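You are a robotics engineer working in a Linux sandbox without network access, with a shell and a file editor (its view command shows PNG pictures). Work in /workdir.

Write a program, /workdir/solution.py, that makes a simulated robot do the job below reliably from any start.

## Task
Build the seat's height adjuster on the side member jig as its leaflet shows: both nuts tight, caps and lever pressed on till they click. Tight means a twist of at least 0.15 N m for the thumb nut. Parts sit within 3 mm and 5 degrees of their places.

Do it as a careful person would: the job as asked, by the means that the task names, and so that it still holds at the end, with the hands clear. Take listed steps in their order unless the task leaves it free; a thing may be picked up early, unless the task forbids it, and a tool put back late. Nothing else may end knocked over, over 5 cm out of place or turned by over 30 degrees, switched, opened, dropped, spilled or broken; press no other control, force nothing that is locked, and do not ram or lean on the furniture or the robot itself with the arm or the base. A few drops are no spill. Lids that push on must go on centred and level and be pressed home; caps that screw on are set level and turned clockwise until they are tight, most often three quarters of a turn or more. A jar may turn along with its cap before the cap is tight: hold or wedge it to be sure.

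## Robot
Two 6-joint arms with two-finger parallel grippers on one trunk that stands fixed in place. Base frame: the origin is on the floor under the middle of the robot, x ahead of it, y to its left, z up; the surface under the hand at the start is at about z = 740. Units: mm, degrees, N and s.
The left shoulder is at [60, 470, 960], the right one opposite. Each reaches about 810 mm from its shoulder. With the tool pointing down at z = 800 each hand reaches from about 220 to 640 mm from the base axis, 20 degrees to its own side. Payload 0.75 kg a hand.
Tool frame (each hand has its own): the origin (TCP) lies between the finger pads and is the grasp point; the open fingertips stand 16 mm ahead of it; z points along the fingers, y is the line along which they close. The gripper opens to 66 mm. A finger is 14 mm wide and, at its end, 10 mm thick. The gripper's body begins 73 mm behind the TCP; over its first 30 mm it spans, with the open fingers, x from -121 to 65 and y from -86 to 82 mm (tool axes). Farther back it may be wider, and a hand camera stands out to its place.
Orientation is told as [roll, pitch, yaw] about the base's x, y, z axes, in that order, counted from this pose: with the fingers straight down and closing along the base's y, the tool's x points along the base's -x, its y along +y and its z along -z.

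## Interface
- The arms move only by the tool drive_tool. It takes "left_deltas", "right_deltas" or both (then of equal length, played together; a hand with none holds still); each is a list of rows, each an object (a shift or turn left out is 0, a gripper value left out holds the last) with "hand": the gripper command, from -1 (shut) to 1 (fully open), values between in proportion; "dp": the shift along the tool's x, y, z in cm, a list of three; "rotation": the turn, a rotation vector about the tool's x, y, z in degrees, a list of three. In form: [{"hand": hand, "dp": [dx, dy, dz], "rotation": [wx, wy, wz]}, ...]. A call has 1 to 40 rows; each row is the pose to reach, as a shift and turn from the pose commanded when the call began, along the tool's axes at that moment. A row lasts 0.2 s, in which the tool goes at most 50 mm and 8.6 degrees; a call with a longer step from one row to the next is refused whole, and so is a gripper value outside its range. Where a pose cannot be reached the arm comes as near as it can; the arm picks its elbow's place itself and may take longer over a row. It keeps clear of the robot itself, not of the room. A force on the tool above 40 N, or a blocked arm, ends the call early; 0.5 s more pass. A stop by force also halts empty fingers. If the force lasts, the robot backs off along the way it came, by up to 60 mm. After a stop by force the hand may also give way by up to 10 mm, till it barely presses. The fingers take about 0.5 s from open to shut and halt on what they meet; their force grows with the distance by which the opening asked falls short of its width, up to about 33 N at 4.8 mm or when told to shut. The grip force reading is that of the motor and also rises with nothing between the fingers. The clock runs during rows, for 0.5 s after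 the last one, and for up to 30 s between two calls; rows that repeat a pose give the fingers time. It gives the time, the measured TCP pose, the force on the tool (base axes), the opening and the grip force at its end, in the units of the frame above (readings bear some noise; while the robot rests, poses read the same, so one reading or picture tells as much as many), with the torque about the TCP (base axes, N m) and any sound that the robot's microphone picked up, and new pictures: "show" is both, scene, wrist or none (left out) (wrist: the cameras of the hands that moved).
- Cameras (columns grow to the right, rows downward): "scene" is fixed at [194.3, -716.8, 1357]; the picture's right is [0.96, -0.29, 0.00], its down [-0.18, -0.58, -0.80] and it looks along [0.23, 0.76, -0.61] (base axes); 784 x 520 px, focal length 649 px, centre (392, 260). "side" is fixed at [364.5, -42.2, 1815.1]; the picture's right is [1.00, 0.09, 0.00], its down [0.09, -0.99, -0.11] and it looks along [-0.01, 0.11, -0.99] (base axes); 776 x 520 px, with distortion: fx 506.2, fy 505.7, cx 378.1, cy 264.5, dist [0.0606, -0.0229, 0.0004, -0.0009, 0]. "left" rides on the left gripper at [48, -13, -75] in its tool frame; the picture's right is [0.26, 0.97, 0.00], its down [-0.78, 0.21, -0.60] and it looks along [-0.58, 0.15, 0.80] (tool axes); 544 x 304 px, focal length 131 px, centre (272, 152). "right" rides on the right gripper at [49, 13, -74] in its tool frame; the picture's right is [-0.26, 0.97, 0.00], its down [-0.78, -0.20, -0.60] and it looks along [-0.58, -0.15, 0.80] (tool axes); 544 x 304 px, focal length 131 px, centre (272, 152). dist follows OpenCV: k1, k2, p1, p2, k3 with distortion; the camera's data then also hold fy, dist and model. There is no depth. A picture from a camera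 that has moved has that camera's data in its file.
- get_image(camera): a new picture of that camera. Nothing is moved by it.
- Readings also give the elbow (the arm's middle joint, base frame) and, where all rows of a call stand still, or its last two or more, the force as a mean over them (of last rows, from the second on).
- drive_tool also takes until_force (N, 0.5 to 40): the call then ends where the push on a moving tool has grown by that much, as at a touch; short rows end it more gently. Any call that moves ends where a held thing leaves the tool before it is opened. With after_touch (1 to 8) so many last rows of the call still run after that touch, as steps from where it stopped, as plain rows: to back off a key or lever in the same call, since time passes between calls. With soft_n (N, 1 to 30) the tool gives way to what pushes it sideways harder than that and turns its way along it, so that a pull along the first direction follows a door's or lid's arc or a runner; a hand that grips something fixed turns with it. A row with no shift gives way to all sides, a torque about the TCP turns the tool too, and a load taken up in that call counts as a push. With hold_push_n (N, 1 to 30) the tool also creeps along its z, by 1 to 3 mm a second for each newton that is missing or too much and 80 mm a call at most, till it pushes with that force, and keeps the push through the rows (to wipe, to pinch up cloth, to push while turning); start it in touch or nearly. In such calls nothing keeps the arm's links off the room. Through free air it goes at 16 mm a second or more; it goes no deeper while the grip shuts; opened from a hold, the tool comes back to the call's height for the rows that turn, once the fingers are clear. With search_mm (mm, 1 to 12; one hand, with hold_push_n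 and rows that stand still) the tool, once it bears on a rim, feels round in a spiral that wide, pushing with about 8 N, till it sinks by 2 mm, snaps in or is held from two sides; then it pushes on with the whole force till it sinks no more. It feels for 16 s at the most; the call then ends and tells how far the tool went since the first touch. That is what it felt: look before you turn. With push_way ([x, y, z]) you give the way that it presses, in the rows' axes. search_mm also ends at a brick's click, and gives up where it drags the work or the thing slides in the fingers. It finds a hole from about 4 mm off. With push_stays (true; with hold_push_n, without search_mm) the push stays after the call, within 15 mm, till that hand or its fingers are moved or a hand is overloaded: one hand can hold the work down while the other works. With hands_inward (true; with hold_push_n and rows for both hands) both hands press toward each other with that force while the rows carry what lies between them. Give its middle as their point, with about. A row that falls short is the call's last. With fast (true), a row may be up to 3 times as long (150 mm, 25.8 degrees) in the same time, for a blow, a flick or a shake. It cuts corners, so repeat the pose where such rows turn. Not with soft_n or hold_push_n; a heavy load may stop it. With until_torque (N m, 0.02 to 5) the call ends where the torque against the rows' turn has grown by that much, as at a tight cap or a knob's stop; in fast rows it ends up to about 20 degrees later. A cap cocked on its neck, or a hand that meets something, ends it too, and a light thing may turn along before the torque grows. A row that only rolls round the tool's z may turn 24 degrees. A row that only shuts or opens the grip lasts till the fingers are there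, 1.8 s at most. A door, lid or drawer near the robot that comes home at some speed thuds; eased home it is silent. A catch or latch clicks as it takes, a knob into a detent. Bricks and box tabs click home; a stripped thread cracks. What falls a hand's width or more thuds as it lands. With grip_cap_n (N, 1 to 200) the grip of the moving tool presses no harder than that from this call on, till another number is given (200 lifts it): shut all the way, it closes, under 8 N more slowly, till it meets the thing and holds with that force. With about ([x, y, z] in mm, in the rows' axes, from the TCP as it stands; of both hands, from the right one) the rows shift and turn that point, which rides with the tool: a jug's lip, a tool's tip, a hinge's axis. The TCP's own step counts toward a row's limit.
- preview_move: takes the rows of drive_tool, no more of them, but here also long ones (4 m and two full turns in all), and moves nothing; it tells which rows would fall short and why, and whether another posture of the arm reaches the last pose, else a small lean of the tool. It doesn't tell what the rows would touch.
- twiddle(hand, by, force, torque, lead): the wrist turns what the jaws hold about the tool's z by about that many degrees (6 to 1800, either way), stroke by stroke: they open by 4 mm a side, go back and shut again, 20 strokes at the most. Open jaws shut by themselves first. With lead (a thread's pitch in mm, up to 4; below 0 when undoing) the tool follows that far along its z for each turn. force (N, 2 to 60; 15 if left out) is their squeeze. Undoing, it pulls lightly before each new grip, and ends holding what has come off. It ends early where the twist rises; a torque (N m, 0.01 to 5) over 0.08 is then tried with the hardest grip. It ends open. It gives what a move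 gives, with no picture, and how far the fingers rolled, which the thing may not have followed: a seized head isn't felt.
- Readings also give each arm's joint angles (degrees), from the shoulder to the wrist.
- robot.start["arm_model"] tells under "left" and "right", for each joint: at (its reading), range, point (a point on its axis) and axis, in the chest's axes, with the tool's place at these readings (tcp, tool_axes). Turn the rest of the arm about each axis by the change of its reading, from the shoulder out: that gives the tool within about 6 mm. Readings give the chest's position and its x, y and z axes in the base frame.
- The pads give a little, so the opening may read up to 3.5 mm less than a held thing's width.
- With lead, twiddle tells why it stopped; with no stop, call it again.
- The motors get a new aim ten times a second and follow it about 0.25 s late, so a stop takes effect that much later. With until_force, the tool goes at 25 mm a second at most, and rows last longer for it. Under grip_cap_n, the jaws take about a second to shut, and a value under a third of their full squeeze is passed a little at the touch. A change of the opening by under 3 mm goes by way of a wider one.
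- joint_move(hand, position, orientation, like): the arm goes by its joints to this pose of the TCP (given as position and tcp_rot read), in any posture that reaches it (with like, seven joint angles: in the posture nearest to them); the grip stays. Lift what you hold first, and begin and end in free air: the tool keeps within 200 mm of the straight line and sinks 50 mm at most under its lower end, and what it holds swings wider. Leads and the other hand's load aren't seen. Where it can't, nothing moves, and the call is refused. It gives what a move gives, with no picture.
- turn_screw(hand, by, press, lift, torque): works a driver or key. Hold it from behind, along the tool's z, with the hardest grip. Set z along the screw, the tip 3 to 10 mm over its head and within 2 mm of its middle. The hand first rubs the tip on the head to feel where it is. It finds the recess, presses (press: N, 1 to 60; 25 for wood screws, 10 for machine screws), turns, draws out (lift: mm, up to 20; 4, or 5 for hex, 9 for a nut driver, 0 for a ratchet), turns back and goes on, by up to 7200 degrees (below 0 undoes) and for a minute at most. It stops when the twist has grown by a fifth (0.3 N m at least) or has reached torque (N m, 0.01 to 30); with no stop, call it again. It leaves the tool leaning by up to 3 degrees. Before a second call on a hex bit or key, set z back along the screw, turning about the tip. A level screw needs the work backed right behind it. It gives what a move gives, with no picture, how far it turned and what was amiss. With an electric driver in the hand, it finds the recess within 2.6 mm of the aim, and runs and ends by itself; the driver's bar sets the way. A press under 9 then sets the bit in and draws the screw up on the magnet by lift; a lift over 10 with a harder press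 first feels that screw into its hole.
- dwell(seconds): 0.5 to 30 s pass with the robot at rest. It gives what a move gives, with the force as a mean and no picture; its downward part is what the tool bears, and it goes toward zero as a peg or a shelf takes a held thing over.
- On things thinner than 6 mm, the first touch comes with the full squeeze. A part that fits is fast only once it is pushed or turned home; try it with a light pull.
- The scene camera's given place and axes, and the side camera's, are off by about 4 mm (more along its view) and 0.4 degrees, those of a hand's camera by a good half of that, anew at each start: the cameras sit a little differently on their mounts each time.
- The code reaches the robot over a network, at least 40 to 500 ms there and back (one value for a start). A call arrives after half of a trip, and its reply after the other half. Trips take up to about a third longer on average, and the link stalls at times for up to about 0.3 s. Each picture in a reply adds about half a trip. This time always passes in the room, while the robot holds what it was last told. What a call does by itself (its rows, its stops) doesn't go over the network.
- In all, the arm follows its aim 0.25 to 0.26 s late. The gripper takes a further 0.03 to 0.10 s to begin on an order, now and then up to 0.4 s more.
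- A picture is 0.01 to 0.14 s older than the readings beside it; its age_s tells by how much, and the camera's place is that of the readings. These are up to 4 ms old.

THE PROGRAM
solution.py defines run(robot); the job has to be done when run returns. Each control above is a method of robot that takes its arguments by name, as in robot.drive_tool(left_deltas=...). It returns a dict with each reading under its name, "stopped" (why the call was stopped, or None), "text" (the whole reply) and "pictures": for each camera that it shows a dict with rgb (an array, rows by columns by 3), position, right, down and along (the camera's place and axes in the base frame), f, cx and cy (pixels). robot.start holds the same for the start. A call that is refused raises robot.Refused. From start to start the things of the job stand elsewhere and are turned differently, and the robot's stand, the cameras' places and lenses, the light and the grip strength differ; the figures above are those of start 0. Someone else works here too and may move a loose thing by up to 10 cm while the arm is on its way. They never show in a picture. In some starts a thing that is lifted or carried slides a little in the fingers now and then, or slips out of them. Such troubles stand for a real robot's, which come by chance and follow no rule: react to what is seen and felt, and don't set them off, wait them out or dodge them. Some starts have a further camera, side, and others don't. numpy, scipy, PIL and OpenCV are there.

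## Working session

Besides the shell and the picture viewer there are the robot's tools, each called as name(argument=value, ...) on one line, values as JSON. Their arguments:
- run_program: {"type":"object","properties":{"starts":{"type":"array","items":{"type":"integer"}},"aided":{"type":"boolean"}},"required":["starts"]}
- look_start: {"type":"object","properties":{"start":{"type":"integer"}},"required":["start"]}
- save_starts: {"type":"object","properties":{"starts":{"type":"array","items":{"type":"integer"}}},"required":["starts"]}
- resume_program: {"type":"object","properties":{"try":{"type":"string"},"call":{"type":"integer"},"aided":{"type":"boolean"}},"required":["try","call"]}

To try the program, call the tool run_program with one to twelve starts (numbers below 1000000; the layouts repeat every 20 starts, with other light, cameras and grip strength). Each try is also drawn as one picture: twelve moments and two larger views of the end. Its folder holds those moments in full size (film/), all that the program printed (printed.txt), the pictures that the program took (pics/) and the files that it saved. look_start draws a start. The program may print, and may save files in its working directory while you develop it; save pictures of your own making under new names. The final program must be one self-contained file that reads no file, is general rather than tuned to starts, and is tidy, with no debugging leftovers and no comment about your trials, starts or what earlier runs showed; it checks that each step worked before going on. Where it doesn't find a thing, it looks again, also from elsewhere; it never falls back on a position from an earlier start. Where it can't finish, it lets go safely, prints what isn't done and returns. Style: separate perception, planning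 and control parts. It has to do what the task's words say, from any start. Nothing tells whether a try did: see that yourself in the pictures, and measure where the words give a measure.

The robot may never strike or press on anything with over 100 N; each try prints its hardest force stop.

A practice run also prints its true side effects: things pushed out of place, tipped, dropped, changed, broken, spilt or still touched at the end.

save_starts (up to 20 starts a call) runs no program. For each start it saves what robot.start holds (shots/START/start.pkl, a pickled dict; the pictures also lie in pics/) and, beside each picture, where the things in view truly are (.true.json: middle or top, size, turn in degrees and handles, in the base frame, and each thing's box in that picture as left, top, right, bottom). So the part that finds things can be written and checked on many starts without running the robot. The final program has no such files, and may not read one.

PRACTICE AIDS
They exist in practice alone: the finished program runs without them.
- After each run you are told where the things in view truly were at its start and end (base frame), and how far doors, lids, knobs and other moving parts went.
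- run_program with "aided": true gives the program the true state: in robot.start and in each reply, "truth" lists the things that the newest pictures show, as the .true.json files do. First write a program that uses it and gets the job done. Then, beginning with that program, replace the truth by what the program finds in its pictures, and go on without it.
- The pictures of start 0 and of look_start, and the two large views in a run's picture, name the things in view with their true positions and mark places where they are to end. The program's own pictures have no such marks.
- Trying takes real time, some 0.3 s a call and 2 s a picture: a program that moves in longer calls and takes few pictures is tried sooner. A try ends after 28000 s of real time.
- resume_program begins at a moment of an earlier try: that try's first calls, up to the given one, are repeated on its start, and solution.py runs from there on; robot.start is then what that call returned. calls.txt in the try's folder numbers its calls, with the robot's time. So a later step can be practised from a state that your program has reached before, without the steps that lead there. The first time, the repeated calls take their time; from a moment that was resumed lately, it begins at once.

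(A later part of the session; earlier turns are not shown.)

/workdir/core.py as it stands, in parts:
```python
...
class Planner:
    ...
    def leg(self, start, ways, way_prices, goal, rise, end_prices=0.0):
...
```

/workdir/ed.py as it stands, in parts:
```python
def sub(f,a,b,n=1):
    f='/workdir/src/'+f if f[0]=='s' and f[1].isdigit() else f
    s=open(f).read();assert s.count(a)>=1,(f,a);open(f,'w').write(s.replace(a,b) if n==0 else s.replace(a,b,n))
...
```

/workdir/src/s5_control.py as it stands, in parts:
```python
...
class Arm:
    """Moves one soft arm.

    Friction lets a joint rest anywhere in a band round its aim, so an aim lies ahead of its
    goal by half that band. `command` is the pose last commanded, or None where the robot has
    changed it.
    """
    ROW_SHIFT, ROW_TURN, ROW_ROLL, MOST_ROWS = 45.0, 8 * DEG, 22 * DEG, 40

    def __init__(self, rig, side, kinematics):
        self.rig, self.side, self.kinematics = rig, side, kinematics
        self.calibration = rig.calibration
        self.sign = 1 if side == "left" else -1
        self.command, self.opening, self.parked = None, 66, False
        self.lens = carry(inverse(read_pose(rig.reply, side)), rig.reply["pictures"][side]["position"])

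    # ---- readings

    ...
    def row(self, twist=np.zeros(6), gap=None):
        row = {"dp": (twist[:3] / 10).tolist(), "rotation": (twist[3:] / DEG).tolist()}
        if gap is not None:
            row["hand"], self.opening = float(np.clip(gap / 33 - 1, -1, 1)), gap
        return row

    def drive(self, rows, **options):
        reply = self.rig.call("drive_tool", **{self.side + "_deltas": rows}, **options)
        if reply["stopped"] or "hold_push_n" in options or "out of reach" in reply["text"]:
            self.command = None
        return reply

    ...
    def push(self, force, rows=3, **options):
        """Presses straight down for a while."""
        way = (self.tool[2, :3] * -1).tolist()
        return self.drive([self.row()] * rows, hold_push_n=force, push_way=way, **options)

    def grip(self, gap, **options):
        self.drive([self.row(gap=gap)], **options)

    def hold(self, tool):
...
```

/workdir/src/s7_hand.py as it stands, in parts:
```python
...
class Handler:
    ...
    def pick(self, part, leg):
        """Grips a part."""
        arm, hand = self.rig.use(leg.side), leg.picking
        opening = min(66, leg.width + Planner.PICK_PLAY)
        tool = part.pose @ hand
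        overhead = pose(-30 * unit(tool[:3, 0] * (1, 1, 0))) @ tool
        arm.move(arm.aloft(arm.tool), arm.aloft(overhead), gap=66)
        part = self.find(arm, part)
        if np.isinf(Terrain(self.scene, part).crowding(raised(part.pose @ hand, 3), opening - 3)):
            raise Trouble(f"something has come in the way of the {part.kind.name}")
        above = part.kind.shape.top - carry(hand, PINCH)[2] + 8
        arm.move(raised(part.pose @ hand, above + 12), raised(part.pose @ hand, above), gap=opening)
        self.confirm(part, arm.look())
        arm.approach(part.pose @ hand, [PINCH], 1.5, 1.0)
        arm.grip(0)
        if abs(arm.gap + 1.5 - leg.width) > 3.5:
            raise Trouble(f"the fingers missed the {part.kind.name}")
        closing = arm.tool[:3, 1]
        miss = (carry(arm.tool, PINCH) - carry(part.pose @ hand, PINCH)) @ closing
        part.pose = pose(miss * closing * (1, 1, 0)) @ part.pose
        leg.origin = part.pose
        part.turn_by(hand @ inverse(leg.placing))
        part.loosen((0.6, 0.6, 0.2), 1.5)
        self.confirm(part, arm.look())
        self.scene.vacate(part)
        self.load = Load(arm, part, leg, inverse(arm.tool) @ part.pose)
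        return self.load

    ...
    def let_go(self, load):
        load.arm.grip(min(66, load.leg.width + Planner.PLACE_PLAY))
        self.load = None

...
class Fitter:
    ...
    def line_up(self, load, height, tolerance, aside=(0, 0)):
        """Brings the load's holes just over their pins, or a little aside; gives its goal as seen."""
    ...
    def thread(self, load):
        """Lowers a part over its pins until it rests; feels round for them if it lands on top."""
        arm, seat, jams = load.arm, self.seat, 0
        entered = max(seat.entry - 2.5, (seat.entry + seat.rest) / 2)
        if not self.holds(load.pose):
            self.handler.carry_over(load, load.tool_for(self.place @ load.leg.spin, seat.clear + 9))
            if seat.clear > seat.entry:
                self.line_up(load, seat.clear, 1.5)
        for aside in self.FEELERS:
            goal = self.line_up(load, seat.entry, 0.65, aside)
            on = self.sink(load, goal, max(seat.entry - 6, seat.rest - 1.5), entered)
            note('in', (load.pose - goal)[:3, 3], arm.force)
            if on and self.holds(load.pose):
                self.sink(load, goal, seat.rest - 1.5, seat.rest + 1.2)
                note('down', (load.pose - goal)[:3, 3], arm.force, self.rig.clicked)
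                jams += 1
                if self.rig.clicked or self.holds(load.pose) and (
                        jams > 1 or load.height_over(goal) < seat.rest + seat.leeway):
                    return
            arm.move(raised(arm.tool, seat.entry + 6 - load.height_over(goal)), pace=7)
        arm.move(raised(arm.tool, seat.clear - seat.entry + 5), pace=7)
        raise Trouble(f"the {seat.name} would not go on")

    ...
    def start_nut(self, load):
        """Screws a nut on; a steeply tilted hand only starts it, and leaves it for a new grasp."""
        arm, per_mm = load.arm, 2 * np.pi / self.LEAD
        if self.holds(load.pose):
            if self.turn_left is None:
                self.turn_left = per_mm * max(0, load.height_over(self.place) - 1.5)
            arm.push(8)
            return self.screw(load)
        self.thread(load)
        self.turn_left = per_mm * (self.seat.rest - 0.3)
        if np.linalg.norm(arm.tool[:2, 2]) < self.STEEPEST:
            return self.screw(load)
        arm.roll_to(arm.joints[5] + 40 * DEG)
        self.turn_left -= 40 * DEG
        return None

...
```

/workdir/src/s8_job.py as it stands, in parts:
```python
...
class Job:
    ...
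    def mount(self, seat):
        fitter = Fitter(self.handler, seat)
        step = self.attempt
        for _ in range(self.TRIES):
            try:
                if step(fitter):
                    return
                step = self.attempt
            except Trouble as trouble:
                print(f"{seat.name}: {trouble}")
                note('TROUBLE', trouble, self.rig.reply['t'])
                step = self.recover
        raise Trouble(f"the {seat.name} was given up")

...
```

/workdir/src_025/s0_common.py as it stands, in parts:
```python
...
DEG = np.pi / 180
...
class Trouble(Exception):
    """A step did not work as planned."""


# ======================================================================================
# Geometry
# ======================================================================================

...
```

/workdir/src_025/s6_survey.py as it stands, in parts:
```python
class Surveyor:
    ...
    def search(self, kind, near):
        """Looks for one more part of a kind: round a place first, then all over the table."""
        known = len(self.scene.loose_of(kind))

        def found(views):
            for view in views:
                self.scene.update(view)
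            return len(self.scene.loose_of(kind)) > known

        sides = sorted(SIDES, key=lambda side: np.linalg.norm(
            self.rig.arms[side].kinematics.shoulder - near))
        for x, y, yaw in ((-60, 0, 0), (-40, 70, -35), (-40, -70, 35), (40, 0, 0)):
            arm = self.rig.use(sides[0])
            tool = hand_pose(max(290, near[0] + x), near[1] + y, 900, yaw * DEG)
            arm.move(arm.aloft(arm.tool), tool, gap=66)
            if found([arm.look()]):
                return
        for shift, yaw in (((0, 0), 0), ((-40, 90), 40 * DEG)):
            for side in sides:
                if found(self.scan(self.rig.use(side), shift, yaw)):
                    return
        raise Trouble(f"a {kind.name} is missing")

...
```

```bash
cd /workdir
python3 - <<'E'
from ed import *
sub('s5_control.py','''    def grip(self, gap, **options):
        self.drive([self.row(gap=gap)], **options)
''','''    def open(self, gap):
        self.drive([self.row(gap=gap)])

    def grip(self, force=200):
        self.drive([self.row(gap=0)], grip_cap_n=force)
''')
sub('s7_hand.py','''        arm.grip(0)
        if abs(arm.gap + 1.5 - leg.width) > 3.5:''','''        arm.grip(*() if part.kind.period else (self.GENTLE,))
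        if abs(arm.gap + 1.2 - leg.width) > 3.5:''')
sub('s7_hand.py','arm.grip(*() if part.kind.period else (self.GENTLE,))','arm.grip(arm.FIRM if part.kind.period else arm.GENTLE)')
sub('s5_control.py','def grip(self, force=200):','def grip(self, force=FIRM):')
sub('s5_control.py','''22 * DEG, 40
''','''22 * DEG, 40
    GENTLE, FIRM = 9, 200
''')
sub('s7_hand.py','load.arm.grip(min(66,','load.arm.open(min(66,')
sub('s7_hand.py','arm.grip(min(66,','arm.open(min(66,')
sub('s7_hand.py','arm.grip(0)','arm.grip()')
sub('s7_hand.py','''            if seat.clear > seat.entry:
                self.line_up(load, seat.clear, 1.5)
''','''            if seat.clear > seat.entry:
                self.line_up(load, seat.clear, 1.5)
        if not seat.kind.period:
            arm.grip()
''')
sub('s7_hand.py','''            arm.push(8)
''','''            arm.grip()
            arm.push(8)
''')
sub('s0_common.py','''as planned."""
''','''as planned."""


class Hopeless(Trouble):
    """A step cannot be done, however often it is tried."""
''')
sub('s6_survey.py','raise Trouble(f"a {kind.name} is missing")','raise Hopeless(f"a {kind.name} is missing")')
sub('s6_survey.py','((-40, 90), 40 * DEG))','((-40, 90), 40 * DEG), ((30, -60), -30 * DEG))')
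sub('s8_job.py','''            except Trouble as trouble:
''','''            except Hopeless:
                raise
            except Trouble as trouble:
''')
E
grep -n "\.grip(" src/*.py; python3 build.py dev.py x9.py; timeout 560 python3 t10.py 1 2 15 16 18 11
```

```text
src/s7_hand.py:63:        arm.grip(arm.FIRM if part.kind.period else arm.GENTLE)
src/s7_hand.py:185:            arm.grip()
src/s7_hand.py:230:            arm.grip()
src/s7_hand.py:251:            arm.grip()
1 118 pi:l12 pi:l0 to:l18 fr:l8 re:l12 re:l0 re:l3 re:l0 ra:r15tl9 th:l12 th:r0tl0 he:r0tl0 hu:l18 q5 43 11s
2 59 pi:l15 pi:l16 to:l12 fr:l0 re:r6 re:l0 re:l12 re:l0 ra:r30 th:r0ml6 th:r12 he:r30 hu:r18 q5 42 8s
15 14 pi:l30 pi:l0 to:l30 fr:l16 re:l30 re:l0 re:l24 re:l0 ra:r24 th:r18 th:r9 he:r0tl12 hu:r18 q5 35 7s
16 11 pi:l0tr6 pi:l0 to:l30 fr:l3 re:l30 re:l0 re:l24 re:l0 ra:r12tr16 th:l15 th:r9 he:r24 hu:r18 q5 39 10s
18 5 pi:l30 pi:l0 to:l30 fr:l9 re:r12 re:l0 re:r9 re:l0 ra:r18 th:r15 th:r30 he:r24 hu:r15 q5 36 6s
11 116 pi:l12 pi:l0 to:l12 fr:l0 re:l12 re:l0 re:l3 re:l0 ra:r44 th:l12 th:r0tl0 he:r18tl0 hu:l30 q5 35 11s
```

run_program(starts=[315,321,331,336,305,308,309,310,312,313,317,319])

```text
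start 315: the program ran to its end; ended at 485 s after 255 calls; force stops 0; side effects: none; picture: runs/029_start315/film.png
truly, at the start (base frame, mm): pivot bush middle [318.0, 170.0, 745.0], turned -65.0 degrees; pivot bush middle [317.0, 111.0, 745.0], turned 104.0 degrees; front link middle [613.0, 220.0, 755.0], turned -94.0 degrees; toothed link middle [598.0, 41.0, 755.0], turned -94.0 degrees; ratchet unit middle [604.0, -116.0, 760.0], turned -90.0 degrees; retaining cap middle [458.0, 336.0, 747.0], turned -44.0 degrees; retaining cap middle [381.0, 232.0, 747.0], turned -23.0 degrees; retaining cap middle [471.0, 190.0, 747.0], turned -85.0 degrees; retaining cap middle [311.0, 267.0, 747.0], turned -70.0 degrees; thumb nut middle [312.0, -139.0, 748.0], turned -67.0 degrees; thumb nut middle [335.0, -204.0, 748.0], turned 85.0 degrees; height lever middle [526.0, -212.0, 748.0], turned -17.0 degrees; hub cap middle [348.0, -288.0, 747.0], turned -107.0 degrees; link pad middle [605.0, 124.0, 746.0], turned -94.0 degrees
truly, at the end (base frame, mm): pivot bush middle [450.0, -75.0, 771.0], turned -75.0 degrees; pivot bush middle [450.0, 125.0, 771.0], turned 69.0 degrees; front link middle [613.0, 220.0, 755.0], turned -94.0 degrees; toothed link middle [406.0, -69.0, 771.0], turned -162.0 degrees; ratchet unit middle [604.0, -116.0, 760.0], turned -90.0 degrees; retaining cap middle [458.0, 336.0, 747.0], turned -44.0 degrees; retaining cap middle [381.0, 232.0, 747.0], turned -23.0 degrees; retaining cap middle [471.0, 190.0, 747.0], turned -85.0 degrees; retaining cap middle [311.0, 267.0, 747.0], turned -70.0 degrees; thumb nut middle [312.0, -139.0, 748.0], turned -67.0 degrees; thumb nut middle [335.0, -204.0, 748.0], turned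 85.0 degrees; height lever middle [526.0, -212.0, 748.0], turned -17.0 degrees; hub cap middle [348.0, -288.0, 747.0], turned -107.0 degrees; knurled nut middle [595.0, -470.0, 748.0], turned 90.0 degrees; gear middle [430.0, -730.0, 754.0], turned 90.0 degrees; gearbox cover middle [599.0, -560.0, 748.0], turned -90.0 degrees
bush on the front pivot: the fingers missed the pivot bush
toothed link: the left hand did not get to its place
toothed link: the left arm was stopped: stopped in row 13 (left hand): the held thing left the tool; the commanded pose is now the measured one
Not done: toothed link, front link, cap on the rear pivot, cap on the front pivot, cap on the rear rail pin, cap on the front rail pin, ratchet unit, nut on the far stud, nut on the near stud, lever, hub cap

start 321: the program ran to its end; ended at 942 s after 573 calls; force stops 1, the hardest at 40 N; side effects: none; picture: runs/029_start321/film.png
truly, at the start (base frame, mm): pivot bush middle [417.0, 341.0, 745.0], turned -165.0 degrees; pivot bush middle [482.0, 386.0, 745.0], turned 24.0 degrees; front link middle [617.0, 307.0, 755.0], turned -90.0 degrees; toothed link middle [617.0, 127.0, 755.0], turned -90.0 degrees; ratchet unit middle [529.0, -92.0, 760.0], turned -95.0 degrees; retaining cap middle [329.0, 363.0, 747.0], turned -148.0 degrees; retaining cap middle [335.0, 299.0, 747.0], turned -137.0 degrees; retaining cap middle [478.0, 302.0, 747.0], turned -151.0 degrees; retaining cap middle [364.0, 449.0, 747.0], turned -82.0 degrees; thumb nut middle [465.0, -242.0, 748.0], turned 85.0 degrees; thumb nut middle [394.0, -60.0, 748.0], turned 17.0 degrees; height lever middle [396.0, -182.0, 748.0], turned -12.0 degrees; hub cap middle [348.0, -79.0,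 747.0], turned 151.0 degrees; link pad middle [617.0, 210.0, 746.0], turned -90.0 degrees
truly, at the end (base frame, mm): pivot bush middle [450.0, 225.0, 771.0], turned 177.0 degrees; pivot bush middle [450.0, 25.0, 771.0], turned 19.0 degrees; front link middle [402.0, 210.0, 771.0], turned -162.0 degrees; toothed link middle [405.0, 32.0, 771.0], turned -162.0 degrees; ratchet unit middle [451.0, 92.0, 786.0], turned -90.0 degrees; retaining cap middle [355.0, 195.0, 783.0], turned -178.0 degrees; retaining cap middle [450.0, 225.0, 783.0], turned -136.0 degrees; retaining cap middle [450.0, 25.0, 783.0], turned -151.0 degrees; retaining cap middle [355.0, -5.0, 783.0], turned -29.0 degrees; thumb nut middle [414.0, 104.0, 804.0], turned -162.0 degrees; thumb nut middle [486.0, 104.0, 804.0], turned 27.0 degrees; height lever middle [450.0, 147.0, 804.0], turned -89.0 degrees; hub cap middle [451.0, 92.0, 816.0], turned -163.0 degrees; gear middle [430.0, -630.0, 754.0], turned 90.0 degrees; gearbox cover middle [599.0, -460.0, 748.0], turned -90.0 degrees; knurled nut middle [595.0, -370.0, 748.0], turned 90.0 degrees
ratchet unit: the right arm was stopped: stopped in row 8 (right hand): the force on the tool passed its limit at 40 N (the readings are from after the stop); the commanded pose is now the measured one
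ratchet unit: the right arm was stopped: stopped in row 6 (right hand): the held thing left the tool; the commanded pose is now the measured one
The height adjuster is built.

start 331: the program ran to its end; ended at 983 s after 643 calls; force stops 0; side effects: none; picture: runs/029_start331/film.png
truly, at the start (base frame, mm): pivot bush middle [455.0, 285.0, 745.0], turned 113.0 degrees; pivot bush middle [455.0, 376.0, 745.0], turned 131.0 degrees; front link middle [582.0, 338.0, 755.0], turned -87.0 degrees; toothed link middle [590.0, 159.0, 755.0], turned -87.0 degrees; ratchet unit middle [619.0, -21.0, 760.0], turned -89.0 degrees; retaining cap middle [530.0, 450.0, 747.0], turned 63.0 degrees; retaining cap middle [392.0, 301.0, 747.0], turned 87.0 degrees; retaining cap middle [301.0, 83.0, 747.0], turned -127.0 degrees; retaining cap middle [398.0, 383.0, 747.0], turned -29.0 degrees; thumb nut middle [473.0, -184.0, 748.0], turned -34.0 degrees; thumb nut middle [352.0, -86.0, 748.0], turned 78.0 degrees; height lever middle [555.0, -108.0, 748.0], turned -8.0 degrees; hub cap middle [394.0, -117.0, 747.0], turned -87.0 degrees
truly, at the end (base frame, mm): pivot bush middle [450.0, 26.0, 771.0], turned 120.0 degrees; pivot bush middle [450.0, 226.0, 771.0], turned 116.0 degrees; front link middle [402.0, 210.0, 771.0], turned 18.0 degrees; toothed link middle [406.0, 32.0, 771.0], turned -162.0 degrees; ratchet unit middle [450.0, 92.0, 786.0], turned -90.0 degrees; retaining cap middle [355.0, -5.0, 783.0], turned -176.0 degrees; retaining cap middle [450.0, 25.0, 783.0], turned 12.0 degrees; retaining cap middle [355.0, 195.0, 783.0], turned 171.0 degrees; retaining cap middle [450.0, 225.0, 783.0], turned -45.0 degrees; thumb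 nut middle [414.0, 104.0, 804.0], turned -40.0 degrees; thumb nut middle [486.0, 104.0, 804.0], turned 73.0 degrees; height lever middle [450.0, 146.0, 804.0], turned -91.0 degrees; hub cap middle [450.0, 92.0, 816.0], turned -42.0 degrees; gear middle [430.0, -630.0, 754.0], turned 90.0 degrees; gearbox cover middle [599.0, -460.0, 748.0], turned -90.0 degrees; knurled nut middle [595.0, -370.0, 748.0], turned 90.0 degrees
The height adjuster is built.

start 336: the program ran to its end; ended at 889 s after 583 calls; force stops 1, the hardest at 44 N; side effects: none; picture: runs/029_start336/film.png
truly, at the start (base frame, mm): pivot bush middle [315.0, 124.0, 745.0], turned 29.0 degrees; pivot bush middle [308.0, 202.0, 745.0], turned 135.0 degrees; front link middle [574.0, 269.0, 755.0], turned -83.0 degrees; toothed link middle [595.0, 91.0, 755.0], turned -83.0 degrees; ratchet unit middle [580.0, -197.0, 760.0], turned 114.0 degrees; retaining cap middle [435.0, 223.0, 747.0], turned 93.0 degrees; retaining cap middle [413.0, 326.0, 747.0], turned 114.0 degrees; retaining cap middle [326.0, 291.0, 747.0], turned -45.0 degrees; retaining cap middle [364.0, 240.0, 747.0], turned 119.0 degrees; thumb nut middle [293.0, -55.0, 748.0], turned -10.0 degrees; thumb nut middle [308.0, -217.0, 748.0], turned 110.0 degrees; height lever middle [439.0, -327.0, 748.0], turned -89.0 degrees; hub cap middle [344.0, -333.0, 747.0], turned 29.0 degrees
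truly, at the end (base frame, mm): pivot bush middle [450.0, 125.0, 771.0], turned -18.0 degrees; pivot bush middle [450.0, -74.0, 771.0], turned 12.0 degrees; front link middle [403.0, 110.0, 771.0], turned 18.0 degrees; toothed link middle [406.0, -68.0, 771.0], turned -162.0 degrees; ratchet unit middle [450.0, -7.0, 786.0], turned -90.0 degrees; retaining cap middle [450.0, -75.0, 783.0], turned -27.0 degrees; retaining cap middle [355.0, -105.0, 783.0], turned -43.0 degrees; retaining cap middle [450.0, 125.0, 783.0], turned -62.0 degrees; retaining cap middle [355.0, 95.0, 783.0], turned 104.0 degrees; thumb nut middle [486.0, 4.0, 804.0], turned 41.0 degrees; thumb nut middle [414.0, 4.0, 804.0], turned 26.0 degrees; height lever middle [450.0, 47.0, 804.0], turned -90.0 degrees; hub cap middle [450.0, -7.0, 816.0], turned -47.0 degrees; knurled nut middle [595.0, -470.0, 748.0], turned 90.0 degrees; gearbox cover middle [599.0, -560.0, 748.0], turned -90.0 degrees; gear middle [430.0, -730.0, 754.0], turned 90.0 degrees
cap on the rear pivot: the retaining cap is not where it was
cap on the rear pivot: the retaining cap is not where it was
nut on the far stud: the left arm was stopped: stopped in row 9 (left hand): the force on the tool passed its limit at 44 N (the readings are from after the stop); the commanded pose is now the measured one
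The height adjuster is built.

start 305: the program ran to its end; ended at 1158 s after 633 calls; force stops 0; side effects: none; picture: runs/029_start305/film.png
truly, at the start (base frame, mm): pivot bush middle [378.0, 396.0, 745.0], turned 61.0 degrees; pivot bush middle [452.0, 272.0, 745.0], turned 166.0 degrees; front link middle [555.0, 260.0, 755.0], turned -95.0 degrees; toothed link middle [537.0, 81.0, 755.0], turned -95.0 degrees; ratchet unit middle [539.0, -110.0, 760.0], turned -40.0 degrees; retaining cap middle [453.0, 321.0, 747.0], turned -50.0 degrees; retaining cap middle [284.0, 322.0, 747.0], turned -119.0 degrees; retaining cap middle [343.0, 326.0, 747.0], turned -172.0 degrees; retaining cap middle [578.0, 388.0, 747.0], turned 31.0 degrees; thumb nut middle [546.0, -220.0, 748.0], turned 19.0 degrees; thumb nut middle [249.0, -18.0, 748.0], turned 154.0 degrees; height lever middle [425.0, -218.0, 748.0], turned -82.0 degrees; hub cap middle [302.0, -122.0, 747.0], turned -103.0 degrees; link pad middle [546.0, 163.0, 746.0], turned -95.0 degrees; height adjuster leaflet middle [739.0, 60.0, 873.0], turned -93.0 degrees; knurled nut middle [545.0, -420.0, 748.0], turned 90.0 degrees
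truly, at the end (base frame, mm): pivot bush middle [400.0, 175.0, 771.0], turned 28.0 degrees; pivot bush middle [400.0, -24.0, 771.0], turned -172.0 degrees; front link middle [352.0, 161.0, 771.0], turned 18.0 degrees; toothed link middle [356.0, -18.0, 771.0], turned -162.0 degrees; ratchet unit middle [400.0, 42.0, 786.0], turned -90.0 degrees; retaining cap middle [400.0, -25.0, 783.0], turned -49.0 degrees; retaining cap middle [305.0, -55.0, 783.0], turned -44.0 degrees; retaining cap middle [400.0, 175.0, 783.0], turned 172.0 degrees; retaining cap middle [305.0, 145.0, 783.0], turned 75.0 degrees; thumb nut middle [364.0, 54.0, 804.0], turned 27.0 degrees; thumb nut middle [436.0, 54.0, 804.0], turned -81.0 degrees; height lever middle [400.0, 97.0, 804.0], turned -90.0 degrees; hub cap middle [400.0, 42.0, 816.0], turned -42.0 degrees; knurled nut middle [545.0, -420.0, 748.0], turned 90.0 degrees; gearbox cover middle [549.0, -510.0, 748.0], turned -90.0 degrees; gear middle [380.0, -680.0, 754.0], turned 90.0 degrees
nut on the far stud: something has come in the way of the thumb nut
nut on the far stud: the nut on the far stud would not go on
The height adjuster is built.

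start 308: the program ran to its end; ended at 825 s after 585 calls; force stops 0; side effects: none; picture: runs/029_start308/film.png
truly, at the start (base frame, mm): pivot bush middle [268.0, 173.0, 745.0], turned -138.0 degrees; pivot bush middle [244.0, -2.0, 745.0], turned -178.0 degrees; front link middle [558.0, 315.0, 755.0], turned -93.0 degrees; toothed link middle [546.0, 135.0, 755.0], turned -93.0 degrees; ratchet unit middle [568.0, -54.0, 760.0], turned -92.0 degrees; retaining cap middle [328.0, 249.0, 747.0], turned -145.0 degrees; retaining cap middle [444.0, 278.0, 747.0], turned -75.0 degrees; retaining cap middle [384.0, 325.0, 747.0], turned 2.0 degrees; retaining cap middle [304.0, 367.0, 747.0], turned 45.0 degrees; thumb nut middle [330.0, -156.0, 748.0], turned -161.0 degrees; thumb nut middle [292.0, -276.0, 748.0], turned 133.0 degrees; height lever middle [478.0, -162.0, 748.0], turned 158.0 degrees; hub cap middle [475.0, -310.0, 747.0], turned -55.0 degrees; link pad middle [552.0, 218.0, 746.0], turned -93.0 degrees
truly, at the end (base frame, mm): pivot bush middle [400.0, 176.0, 771.0], turned 175.0 degrees; pivot bush middle [400.0, -25.0, 771.0], turned 65.0 degrees; front link middle [352.0, 161.0, 771.0], turned 18.0 degrees; toothed link middle [355.0, -18.0, 771.0], turned -162.0 degrees; ratchet unit middle [399.0, 42.0, 786.0], turned -90.0 degrees; retaining cap middle [305.0, -55.0, 783.0], turned -116.0 degrees; retaining cap middle [400.0, -25.0, 783.0], turned -90.0 degrees; retaining cap middle [400.0, 175.0, 783.0], turned -14.0 degrees; retaining cap middle [305.0, 145.0, 783.0], turned 29.0 degrees; thumb nut middle [364.0, 54.0, 804.0], turned -157.0 degrees; thumb nut middle [436.0, 54.0, 804.0], turned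 138.0 degrees; height lever middle [399.0, 96.0, 804.0], turned -90.0 degrees; hub cap middle [399.0, 42.0, 816.0], turned 34.0 degrees; knurled nut middle [545.0, -420.0, 748.0], turned 90.0 degrees; gearbox cover middle [549.0, -510.0, 748.0], turned -90.0 degrees; gear middle [380.0, -680.0, 754.0], turned 90.0 degrees
The height adjuster is built.

start 309: the program ran to its end; ended at 850 s after 515 calls; force stops 0; side effects: none; picture: runs/029_start309/film.png
truly, at the start (base frame, mm): pivot bush middle [245.0, -257.0, 745.0], turned 71.0 degrees; pivot bush middle [421.0, 58.0, 745.0], turned 179.0 degrees; front link middle [555.0, 72.0, 755.0], turned -90.0 degrees; toothed link middle [553.0, -108.0, 755.0], turned -90.0 degrees; ratchet unit middle [549.0, -259.0, 760.0], turned -76.0 degrees; retaining cap middle [348.0, 200.0, 747.0], turned -77.0 degrees; retaining cap middle [357.0, 67.0, 747.0], turned 4.0 degrees; retaining cap middle [257.0, -152.0, 747.0], turned -65.0 degrees; retaining cap middle [399.0, 157.0, 747.0], turned 35.0 degrees; thumb nut middle [270.0, -376.0, 748.0], turned 8.0 degrees; thumb nut middle [324.0, -325.0, 748.0], turned 20.0 degrees; height lever middle [503.0, -390.0, 748.0], turned 32.0 degrees; hub cap middle [363.0, -432.0, 747.0], turned 175.0 degrees; link pad middle [554.0, -25.0, 746.0], turned -90.0 degrees; knurled nut middle [545.0, -620.0, 748.0], turned 90.0 degrees; gearbox cover middle [549.0, -710.0, 748.0], turned -90.0 degrees
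truly, at the end (base frame, mm): pivot bush middle [400.0, -225.0, 771.0], turned 103.0 degrees; pivot bush middle [400.0, -25.0, 771.0], turned 161.0 degrees; front link middle [352.0, -39.0, 771.0], turned 18.0 degrees; toothed link middle [356.0, -218.0, 771.0], turned -162.0 degrees; ratchet unit middle [399.0, -158.0, 786.0], turned -90.0 degrees; retaining cap middle [305.0, -55.0, 783.0], turned -122.0 degrees; retaining cap middle [400.0, -25.0, 783.0], turned -10.0 degrees; retaining cap middle [400.0, -225.0, 783.0], turned -34.0 degrees; retaining cap middle [305.0, -255.0, 783.0], turned -27.0 degrees; thumb nut middle [364.0, -146.0, 804.0], turned 5.0 degrees; thumb nut middle [436.0, -146.0, 804.0], turned 16.0 degrees; height lever middle [399.0, -103.0, 804.0], turned -90.0 degrees; hub cap middle [399.0, -158.0, 816.0], turned -155.0 degrees; knurled nut middle [545.0, -620.0, 748.0], turned 90.0 degrees; orange work shirt middle [517.0, 680.0, 742.0]; gearbox cover middle [549.0, -710.0, 748.0], turned -90.0 degrees
The height adjuster is built.

start 310: the program ran to its end; ended at 925 s after 591 calls; force stops 0; side effects: none; picture: runs/029_start310/film.png
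truly, at the start (base frame, mm): pivot bush middle [293.0, 217.0, 745.0], turned 139.0 degrees; pivot bush middle [363.0, 298.0, 745.0], turned -109.0 degrees; front link middle [540.0, 168.0, 755.0], turned -91.0 degrees; toothed link middle [536.0, -12.0, 755.0], turned -91.0 degrees; ratchet unit middle [550.0, -170.0, 760.0], turned -84.0 degrees; retaining cap middle [370.0, 227.0, 747.0], turned -63.0 degrees; retaining cap middle [303.0, 287.0, 747.0], turned -99.0 degrees; retaining cap middle [386.0, 148.0, 747.0], turned 124.0 degrees; retaining cap middle [274.0, 153.0, 747.0], turned -2.0 degrees; thumb nut middle [279.0, -296.0, 748.0], turned 32.0 degrees; thumb nut middle [356.0, -364.0, 748.0], turned 23.0 degrees; height lever middle [525.0, -355.0, 748.0], turned 111.0 degrees; hub cap middle [409.0, -314.0, 747.0], turned -115.0 degrees; link pad middle [539.0, 71.0, 746.0], turned -91.0 degrees; height adjuster leaflet middle [739.0, -105.0, 873.0], turned -87.0 degrees
truly, at the end (base frame, mm): pivot bush middle [400.0, 75.0, 771.0], turned 146.0 degrees; front link middle [352.0, 60.0, 771.0], turned 18.0 degrees; toothed link middle [356.0, -119.0, 771.0], turned -162.0 degrees; ratchet unit middle [400.0, -58.0, 786.0], turned -90.0 degrees; retaining cap middle [400.0, 75.0, 783.0], turned -66.0 degrees; retaining cap middle [305.0, -155.0, 783.0], turned -113.0 degrees; retaining cap middle [400.0, -125.0, 783.0], turned 93.0 degrees; retaining cap middle [305.0, 45.0, 783.0], turned -31.0 degrees; thumb nut middle [364.0, -46.0, 804.0], turned 44.0 degrees; thumb nut middle [436.0, -46.0, 804.0], turned 3.0 degrees; height lever middle [400.0, -4.0, 804.0], turned -91.0 degrees; hub cap middle [400.0, -58.0, 816.0], turned -85.0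 degrees; knurled nut middle [545.0, -520.0, 748.0], turned 90.0 degrees; gearbox cover middle [549.0, -610.0, 748.0], turned -90.0 degrees; gear middle [380.0, -780.0, 754.0], turned 90.0 degrees; stripped gear middle [456.0, -780.0, 754.0], turned 90.0 degrees
toothed link: the left arm was stopped: stopped in row 12 (left hand): the held thing left the tool; the commanded pose is now the measured one
cap on the front pivot: the retaining cap is not where it was
The height adjuster is built.

start 312: the program ran to its end; ended at 893 s after 637 calls; force stops 0; side effects: none; picture: runs/029_start312/film.png
truly, at the start (base frame, mm): pivot bush middle [294.0, 201.0, 745.0], turned 8.0 degrees; pivot bush middle [265.0, -113.0, 745.0], turned 84.0 degrees; front link middle [501.0, 131.0, 755.0], turned -79.0 degrees; toothed link middle [535.0, -45.0, 755.0], turned -79.0 degrees; ratchet unit middle [548.0, -220.0, 760.0], turned -96.0 degrees; retaining cap middle [302.0, 138.0, 747.0], turned -103.0 degrees; retaining cap middle [289.0, 48.0, 747.0], turned 19.0 degrees; retaining cap middle [335.0, 50.0, 747.0], turned 104.0 degrees; retaining cap middle [368.0, 194.0, 747.0], turned -167.0 degrees; thumb nut middle [399.0, -531.0, 748.0], turned -75.0 degrees; thumb nut middle [341.0, -431.0, 748.0], turned 45.0 degrees; height lever middle [517.0, -337.0, 748.0], turned -24.0 degrees; hub cap middle [253.0, -323.0, 747.0], turned 29.0 degrees; link pad middle [520.0, 36.0, 746.0], turned -79.0 degrees; knurled nut middle [545.0, -620.0, 748.0], turned 90.0 degrees; height adjuster leaflet middle [745.0, -138.0, 873.0], turned -84.0 degrees
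truly, at the end (base frame, mm): pivot bush middle [400.0, -25.0, 771.0], turned 54.0 degrees; pivot bush middle [400.0, -225.0, 771.0], turned 110.0 degrees; front link middle [352.0, -40.0, 771.0], turned 18.0 degrees; toothed link middle [355.0, -218.0, 771.0], turned -162.0 degrees; ratchet unit middle [400.0, -158.0, 786.0], turned -90.0 degrees; retaining cap middle [305.0, -255.0, 783.0], turned -163.0 degrees; retaining cap middle [400.0, -225.0, 783.0], turned 33.0 degrees; retaining cap middle [400.0, -25.0, 783.0], turned 104.0 degrees; retaining cap middle [305.0, -55.0, 783.0], turned 178.0 degrees; thumb nut middle [436.0, -146.0, 804.0], turned -41.0 degrees; thumb nut middle [364.0, -146.0, 804.0], turned -84.0 degrees; height lever middle [400.0, -104.0, 804.0], turned -90.0 degrees; hub cap middle [400.0, -158.0, 816.0], turned 59.0 degrees; knurled nut middle [545.0, -620.0, 748.0], turned 90.0 degrees; orange work shirt middle [517.0, 680.0, 742.0]; gearbox cover middle [549.0, -710.0, 748.0], turned -90.0 degrees
cap on the rear rail pin: the retaining cap is not where it was
The height adjuster is built.

start 313: the program ran to its end; ended at 803 s after 518 calls; force stops 0; side effects: none; picture: runs/029_start313/film.png
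truly, at the start (base frame, mm): pivot bush middle [314.0, 354.0, 745.0], turned -126.0 degrees; pivot bush middle [430.0, 306.0, 745.0], turned -75.0 degrees; front link middle [559.0, 309.0, 755.0], turned -96.0 degrees; toothed link middle [540.0, 131.0, 755.0], turned -96.0 degrees; ratchet unit middle [542.0, -28.0, 760.0], turned -109.0 degrees; retaining cap middle [356.0, 263.0, 747.0], turned -170.0 degrees; retaining cap middle [290.0, 267.0, 747.0], turned -116.0 degrees; retaining cap middle [407.0, 354.0, 747.0], turned 11.0 degrees; retaining cap middle [257.0, 147.0, 747.0], turned 116.0 degrees; thumb nut middle [564.0, -173.0, 748.0], turned -100.0 degrees; thumb nut middle [445.0, -270.0, 748.0], turned -132.0 degrees; height lever middle [477.0, -124.0, 748.0], turned 0.0 degrees; hub cap middle [352.0, -248.0, 747.0], turned -20.0 degrees; link pad middle [549.0, 213.0, 746.0], turned -96.0 degrees
truly, at the end (base frame, mm): pivot bush middle [400.0, 176.0, 771.0], turned -136.0 degrees; pivot bush middle [400.0, -25.0, 771.0], turned -172.0 degrees; front link middle [353.0, 161.0, 771.0], turned 18.0 degrees; toothed link middle [356.0, -19.0, 771.0], turned -163.0 degrees; ratchet unit middle [400.0, 42.0, 786.0], turned -90.0 degrees; retaining cap middle [400.0, -25.0, 783.0], turned 101.0 degrees; retaining cap middle [305.0, 145.0, 783.0], turned -116.0 degrees; retaining cap middle [400.0, 175.0, 783.0], turned -19.0 degrees; retaining cap middle [305.0, -55.0, 783.0], turned -135.0 degrees; thumb nut middle [558.0, -183.0, 750.0], turned -151.0 degrees; thumb nut middle [436.0, 54.0, 804.0], turned -113.0 degrees; height lever middle [477.0, -124.0, 748.0], turned 0.0 degrees; hub cap middle [352.0, -248.0, 747.0], turned -20.0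 degrees; gear middle [380.0, -680.0, 754.0], turned 90.0 degrees; knurled nut middle [545.0, -420.0, 748.0], turned 90.0 degrees; gearbox cover middle [549.0, -510.0, 748.0], turned -90.0 degrees
bush on the front pivot: the fingers missed the pivot bush
bush on the front pivot: the fingers missed the pivot bush
nut on the near stud: the right arm was stopped: stopped in row 11 (right hand): the held thing left the tool; the commanded pose is now the measured one
nut on the near stud: the fingers missed the thumb nut
nut on the near stud: the fingers missed the thumb nut
nut on the near stud: the fingers missed the thumb nut
nut on the near stud: the fingers missed the thumb nut
nut on the near stud: the fingers missed the thumb nut
nut on the near stud: the fingers missed the thumb nut
Not done: nut on the near stud, lever, hub cap

start 317: the program ran to its end; ended at 882 s after 620 calls; force stops 0; side effects: none; picture: runs/029_start317/film.png
truly, at the start (base frame, mm): pivot bush middle [289.0, 163.0, 745.0], turned 85.0 degrees; pivot bush middle [293.0, 115.0, 745.0], turned 91.0 degrees; front link middle [558.0, 79.0, 755.0], turned -88.0 degrees; toothed link middle [563.0, -100.0, 755.0], turned -88.0 degrees; ratchet unit middle [563.0, -257.0, 760.0], turned -106.0 degrees; retaining cap middle [387.0, 143.0, 747.0], turned 87.0 degrees; retaining cap middle [407.0, 74.0, 747.0], turned 39.0 degrees; retaining cap middle [462.0, 91.0, 747.0], turned 42.0 degrees; retaining cap middle [580.0, 192.0, 747.0], turned -82.0 degrees; thumb nut middle [263.0, -71.0, 748.0], turned -159.0 degrees; thumb nut middle [453.0, -511.0, 748.0], turned -69.0 degrees; height lever middle [499.0, -416.0, 748.0], turned -43.0 degrees; hub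 cap middle [288.0, -340.0, 747.0], turned -61.0 degrees; link pad middle [561.0, -18.0, 746.0], turned -88.0 degrees
truly, at the end (base frame, mm): pivot bush middle [400.0, -24.0, 771.0], turned 131.0 degrees; pivot bush middle [400.0, -224.0, 771.0], turned -146.0 degrees; front link middle [352.0, -39.0, 771.0], turned 18.0 degrees; toothed link middle [357.0, -218.0, 771.0], turned -162.0 degrees; ratchet unit middle [399.0, -158.0, 786.0], turned -90.0 degrees; retaining cap middle [305.0, -255.0, 783.0], turned 27.0 degrees; retaining cap middle [400.0, -225.0, 783.0], turned -97.0 degrees; retaining cap middle [400.0, -25.0, 783.0], turned 26.0 degrees; retaining cap middle [305.0, -55.0, 783.0], turned -51.0 degrees; thumb nut middle [364.0, -146.0, 804.0], turned 44.0 degrees; thumb nut middle [436.0, -146.0, 804.0], turned -30.0 degrees; height lever middle [400.0, -103.0, 804.0], turned -90.0 degrees; hub cap middle [399.0, -158.0, 816.0], turned -46.0 degrees; knurled nut middle [545.0, -620.0, 748.0], turned 90.0 degrees; orange work shirt middle [517.0, 680.0, 742.0]; gearbox cover middle [549.0, -710.0, 748.0], turned -90.0 degrees
The height adjuster is built.

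start 319: the program ran to its end; ended at 967 s after 581 calls; force stops 0; side effects: none; picture: runs/029_start319/film.png
truly, at the start (base frame, mm): pivot bush middle [429.0, 133.0, 745.0], turned 88.0 degrees; pivot bush middle [439.0, 277.0, 745.0], turned 111.0 degrees; front link middle [559.0, 178.0, 755.0], turned -92.0 degrees; toothed link middle [552.0, -2.0, 755.0], turned -92.0 degrees; ratchet unit middle [532.0, -144.0, 760.0], turned -75.0 degrees; retaining cap middle [512.0, 292.0, 747.0], turned -105.0 degrees; retaining cap middle [321.0, 175.0, 747.0], turned 168.0 degrees; retaining cap middle [273.0, 143.0, 747.0], turned -6.0 degrees; retaining cap middle [408.0, 212.0, 747.0], turned -160.0 degrees; thumb nut middle [269.0, -3.0, 748.0], turned 95.0 degrees; thumb nut middle [344.0, -439.0, 748.0], turned 4.0 degrees; height lever middle [445.0, -281.0, 748.0], turned 13.0 degrees; hub cap middle [281.0, -218.0, 747.0], turned 173.0 degrees; link pad middle [556.0, 81.0, 746.0], turned -92.0 degrees
truly, at the end (base frame, mm): pivot bush middle [400.0, 76.0, 771.0], turned 52.0 degrees; pivot bush middle [400.0, -125.0, 771.0], turned 67.0 degrees; front link middle [352.0, 60.0, 771.0], turned 18.0 degrees; toothed link middle [356.0, -118.0, 771.0], turned -162.0 degrees; ratchet unit middle [400.0, -58.0, 786.0], turned -90.0 degrees; retaining cap middle [305.0, 45.0, 783.0], turned -166.0 degrees; retaining cap middle [400.0, 75.0, 783.0], turned 147.0 degrees; retaining cap middle [305.0, -155.0, 783.0], turned 121.0 degrees; retaining cap middle [400.0, -125.0, 783.0], turned 179.0 degrees; thumb nut middle [364.0, -46.0, 804.0], turned 137.0 degrees; thumb nut middle [436.0, -46.0, 804.0], turned -61.0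 degrees; height lever middle [400.0, -4.0, 804.0], turned -90.0 degrees; hub cap middle [400.0, -58.0, 816.0], turned -172.0 degrees; knurled nut middle [545.0, -520.0, 748.0], turned 90.0 degrees; gearbox cover middle [549.0, -610.0, 748.0], turned -90.0 degrees; gear middle [380.0, -780.0, 754.0], turned 90.0 degrees
bush on the front pivot: the pivot bush is not where it was
toothed link: the left arm was stopped: stopped in row 12 (left hand): the held thing left the tool; the commanded pose is now the measured one
The height adjuster is built.
```

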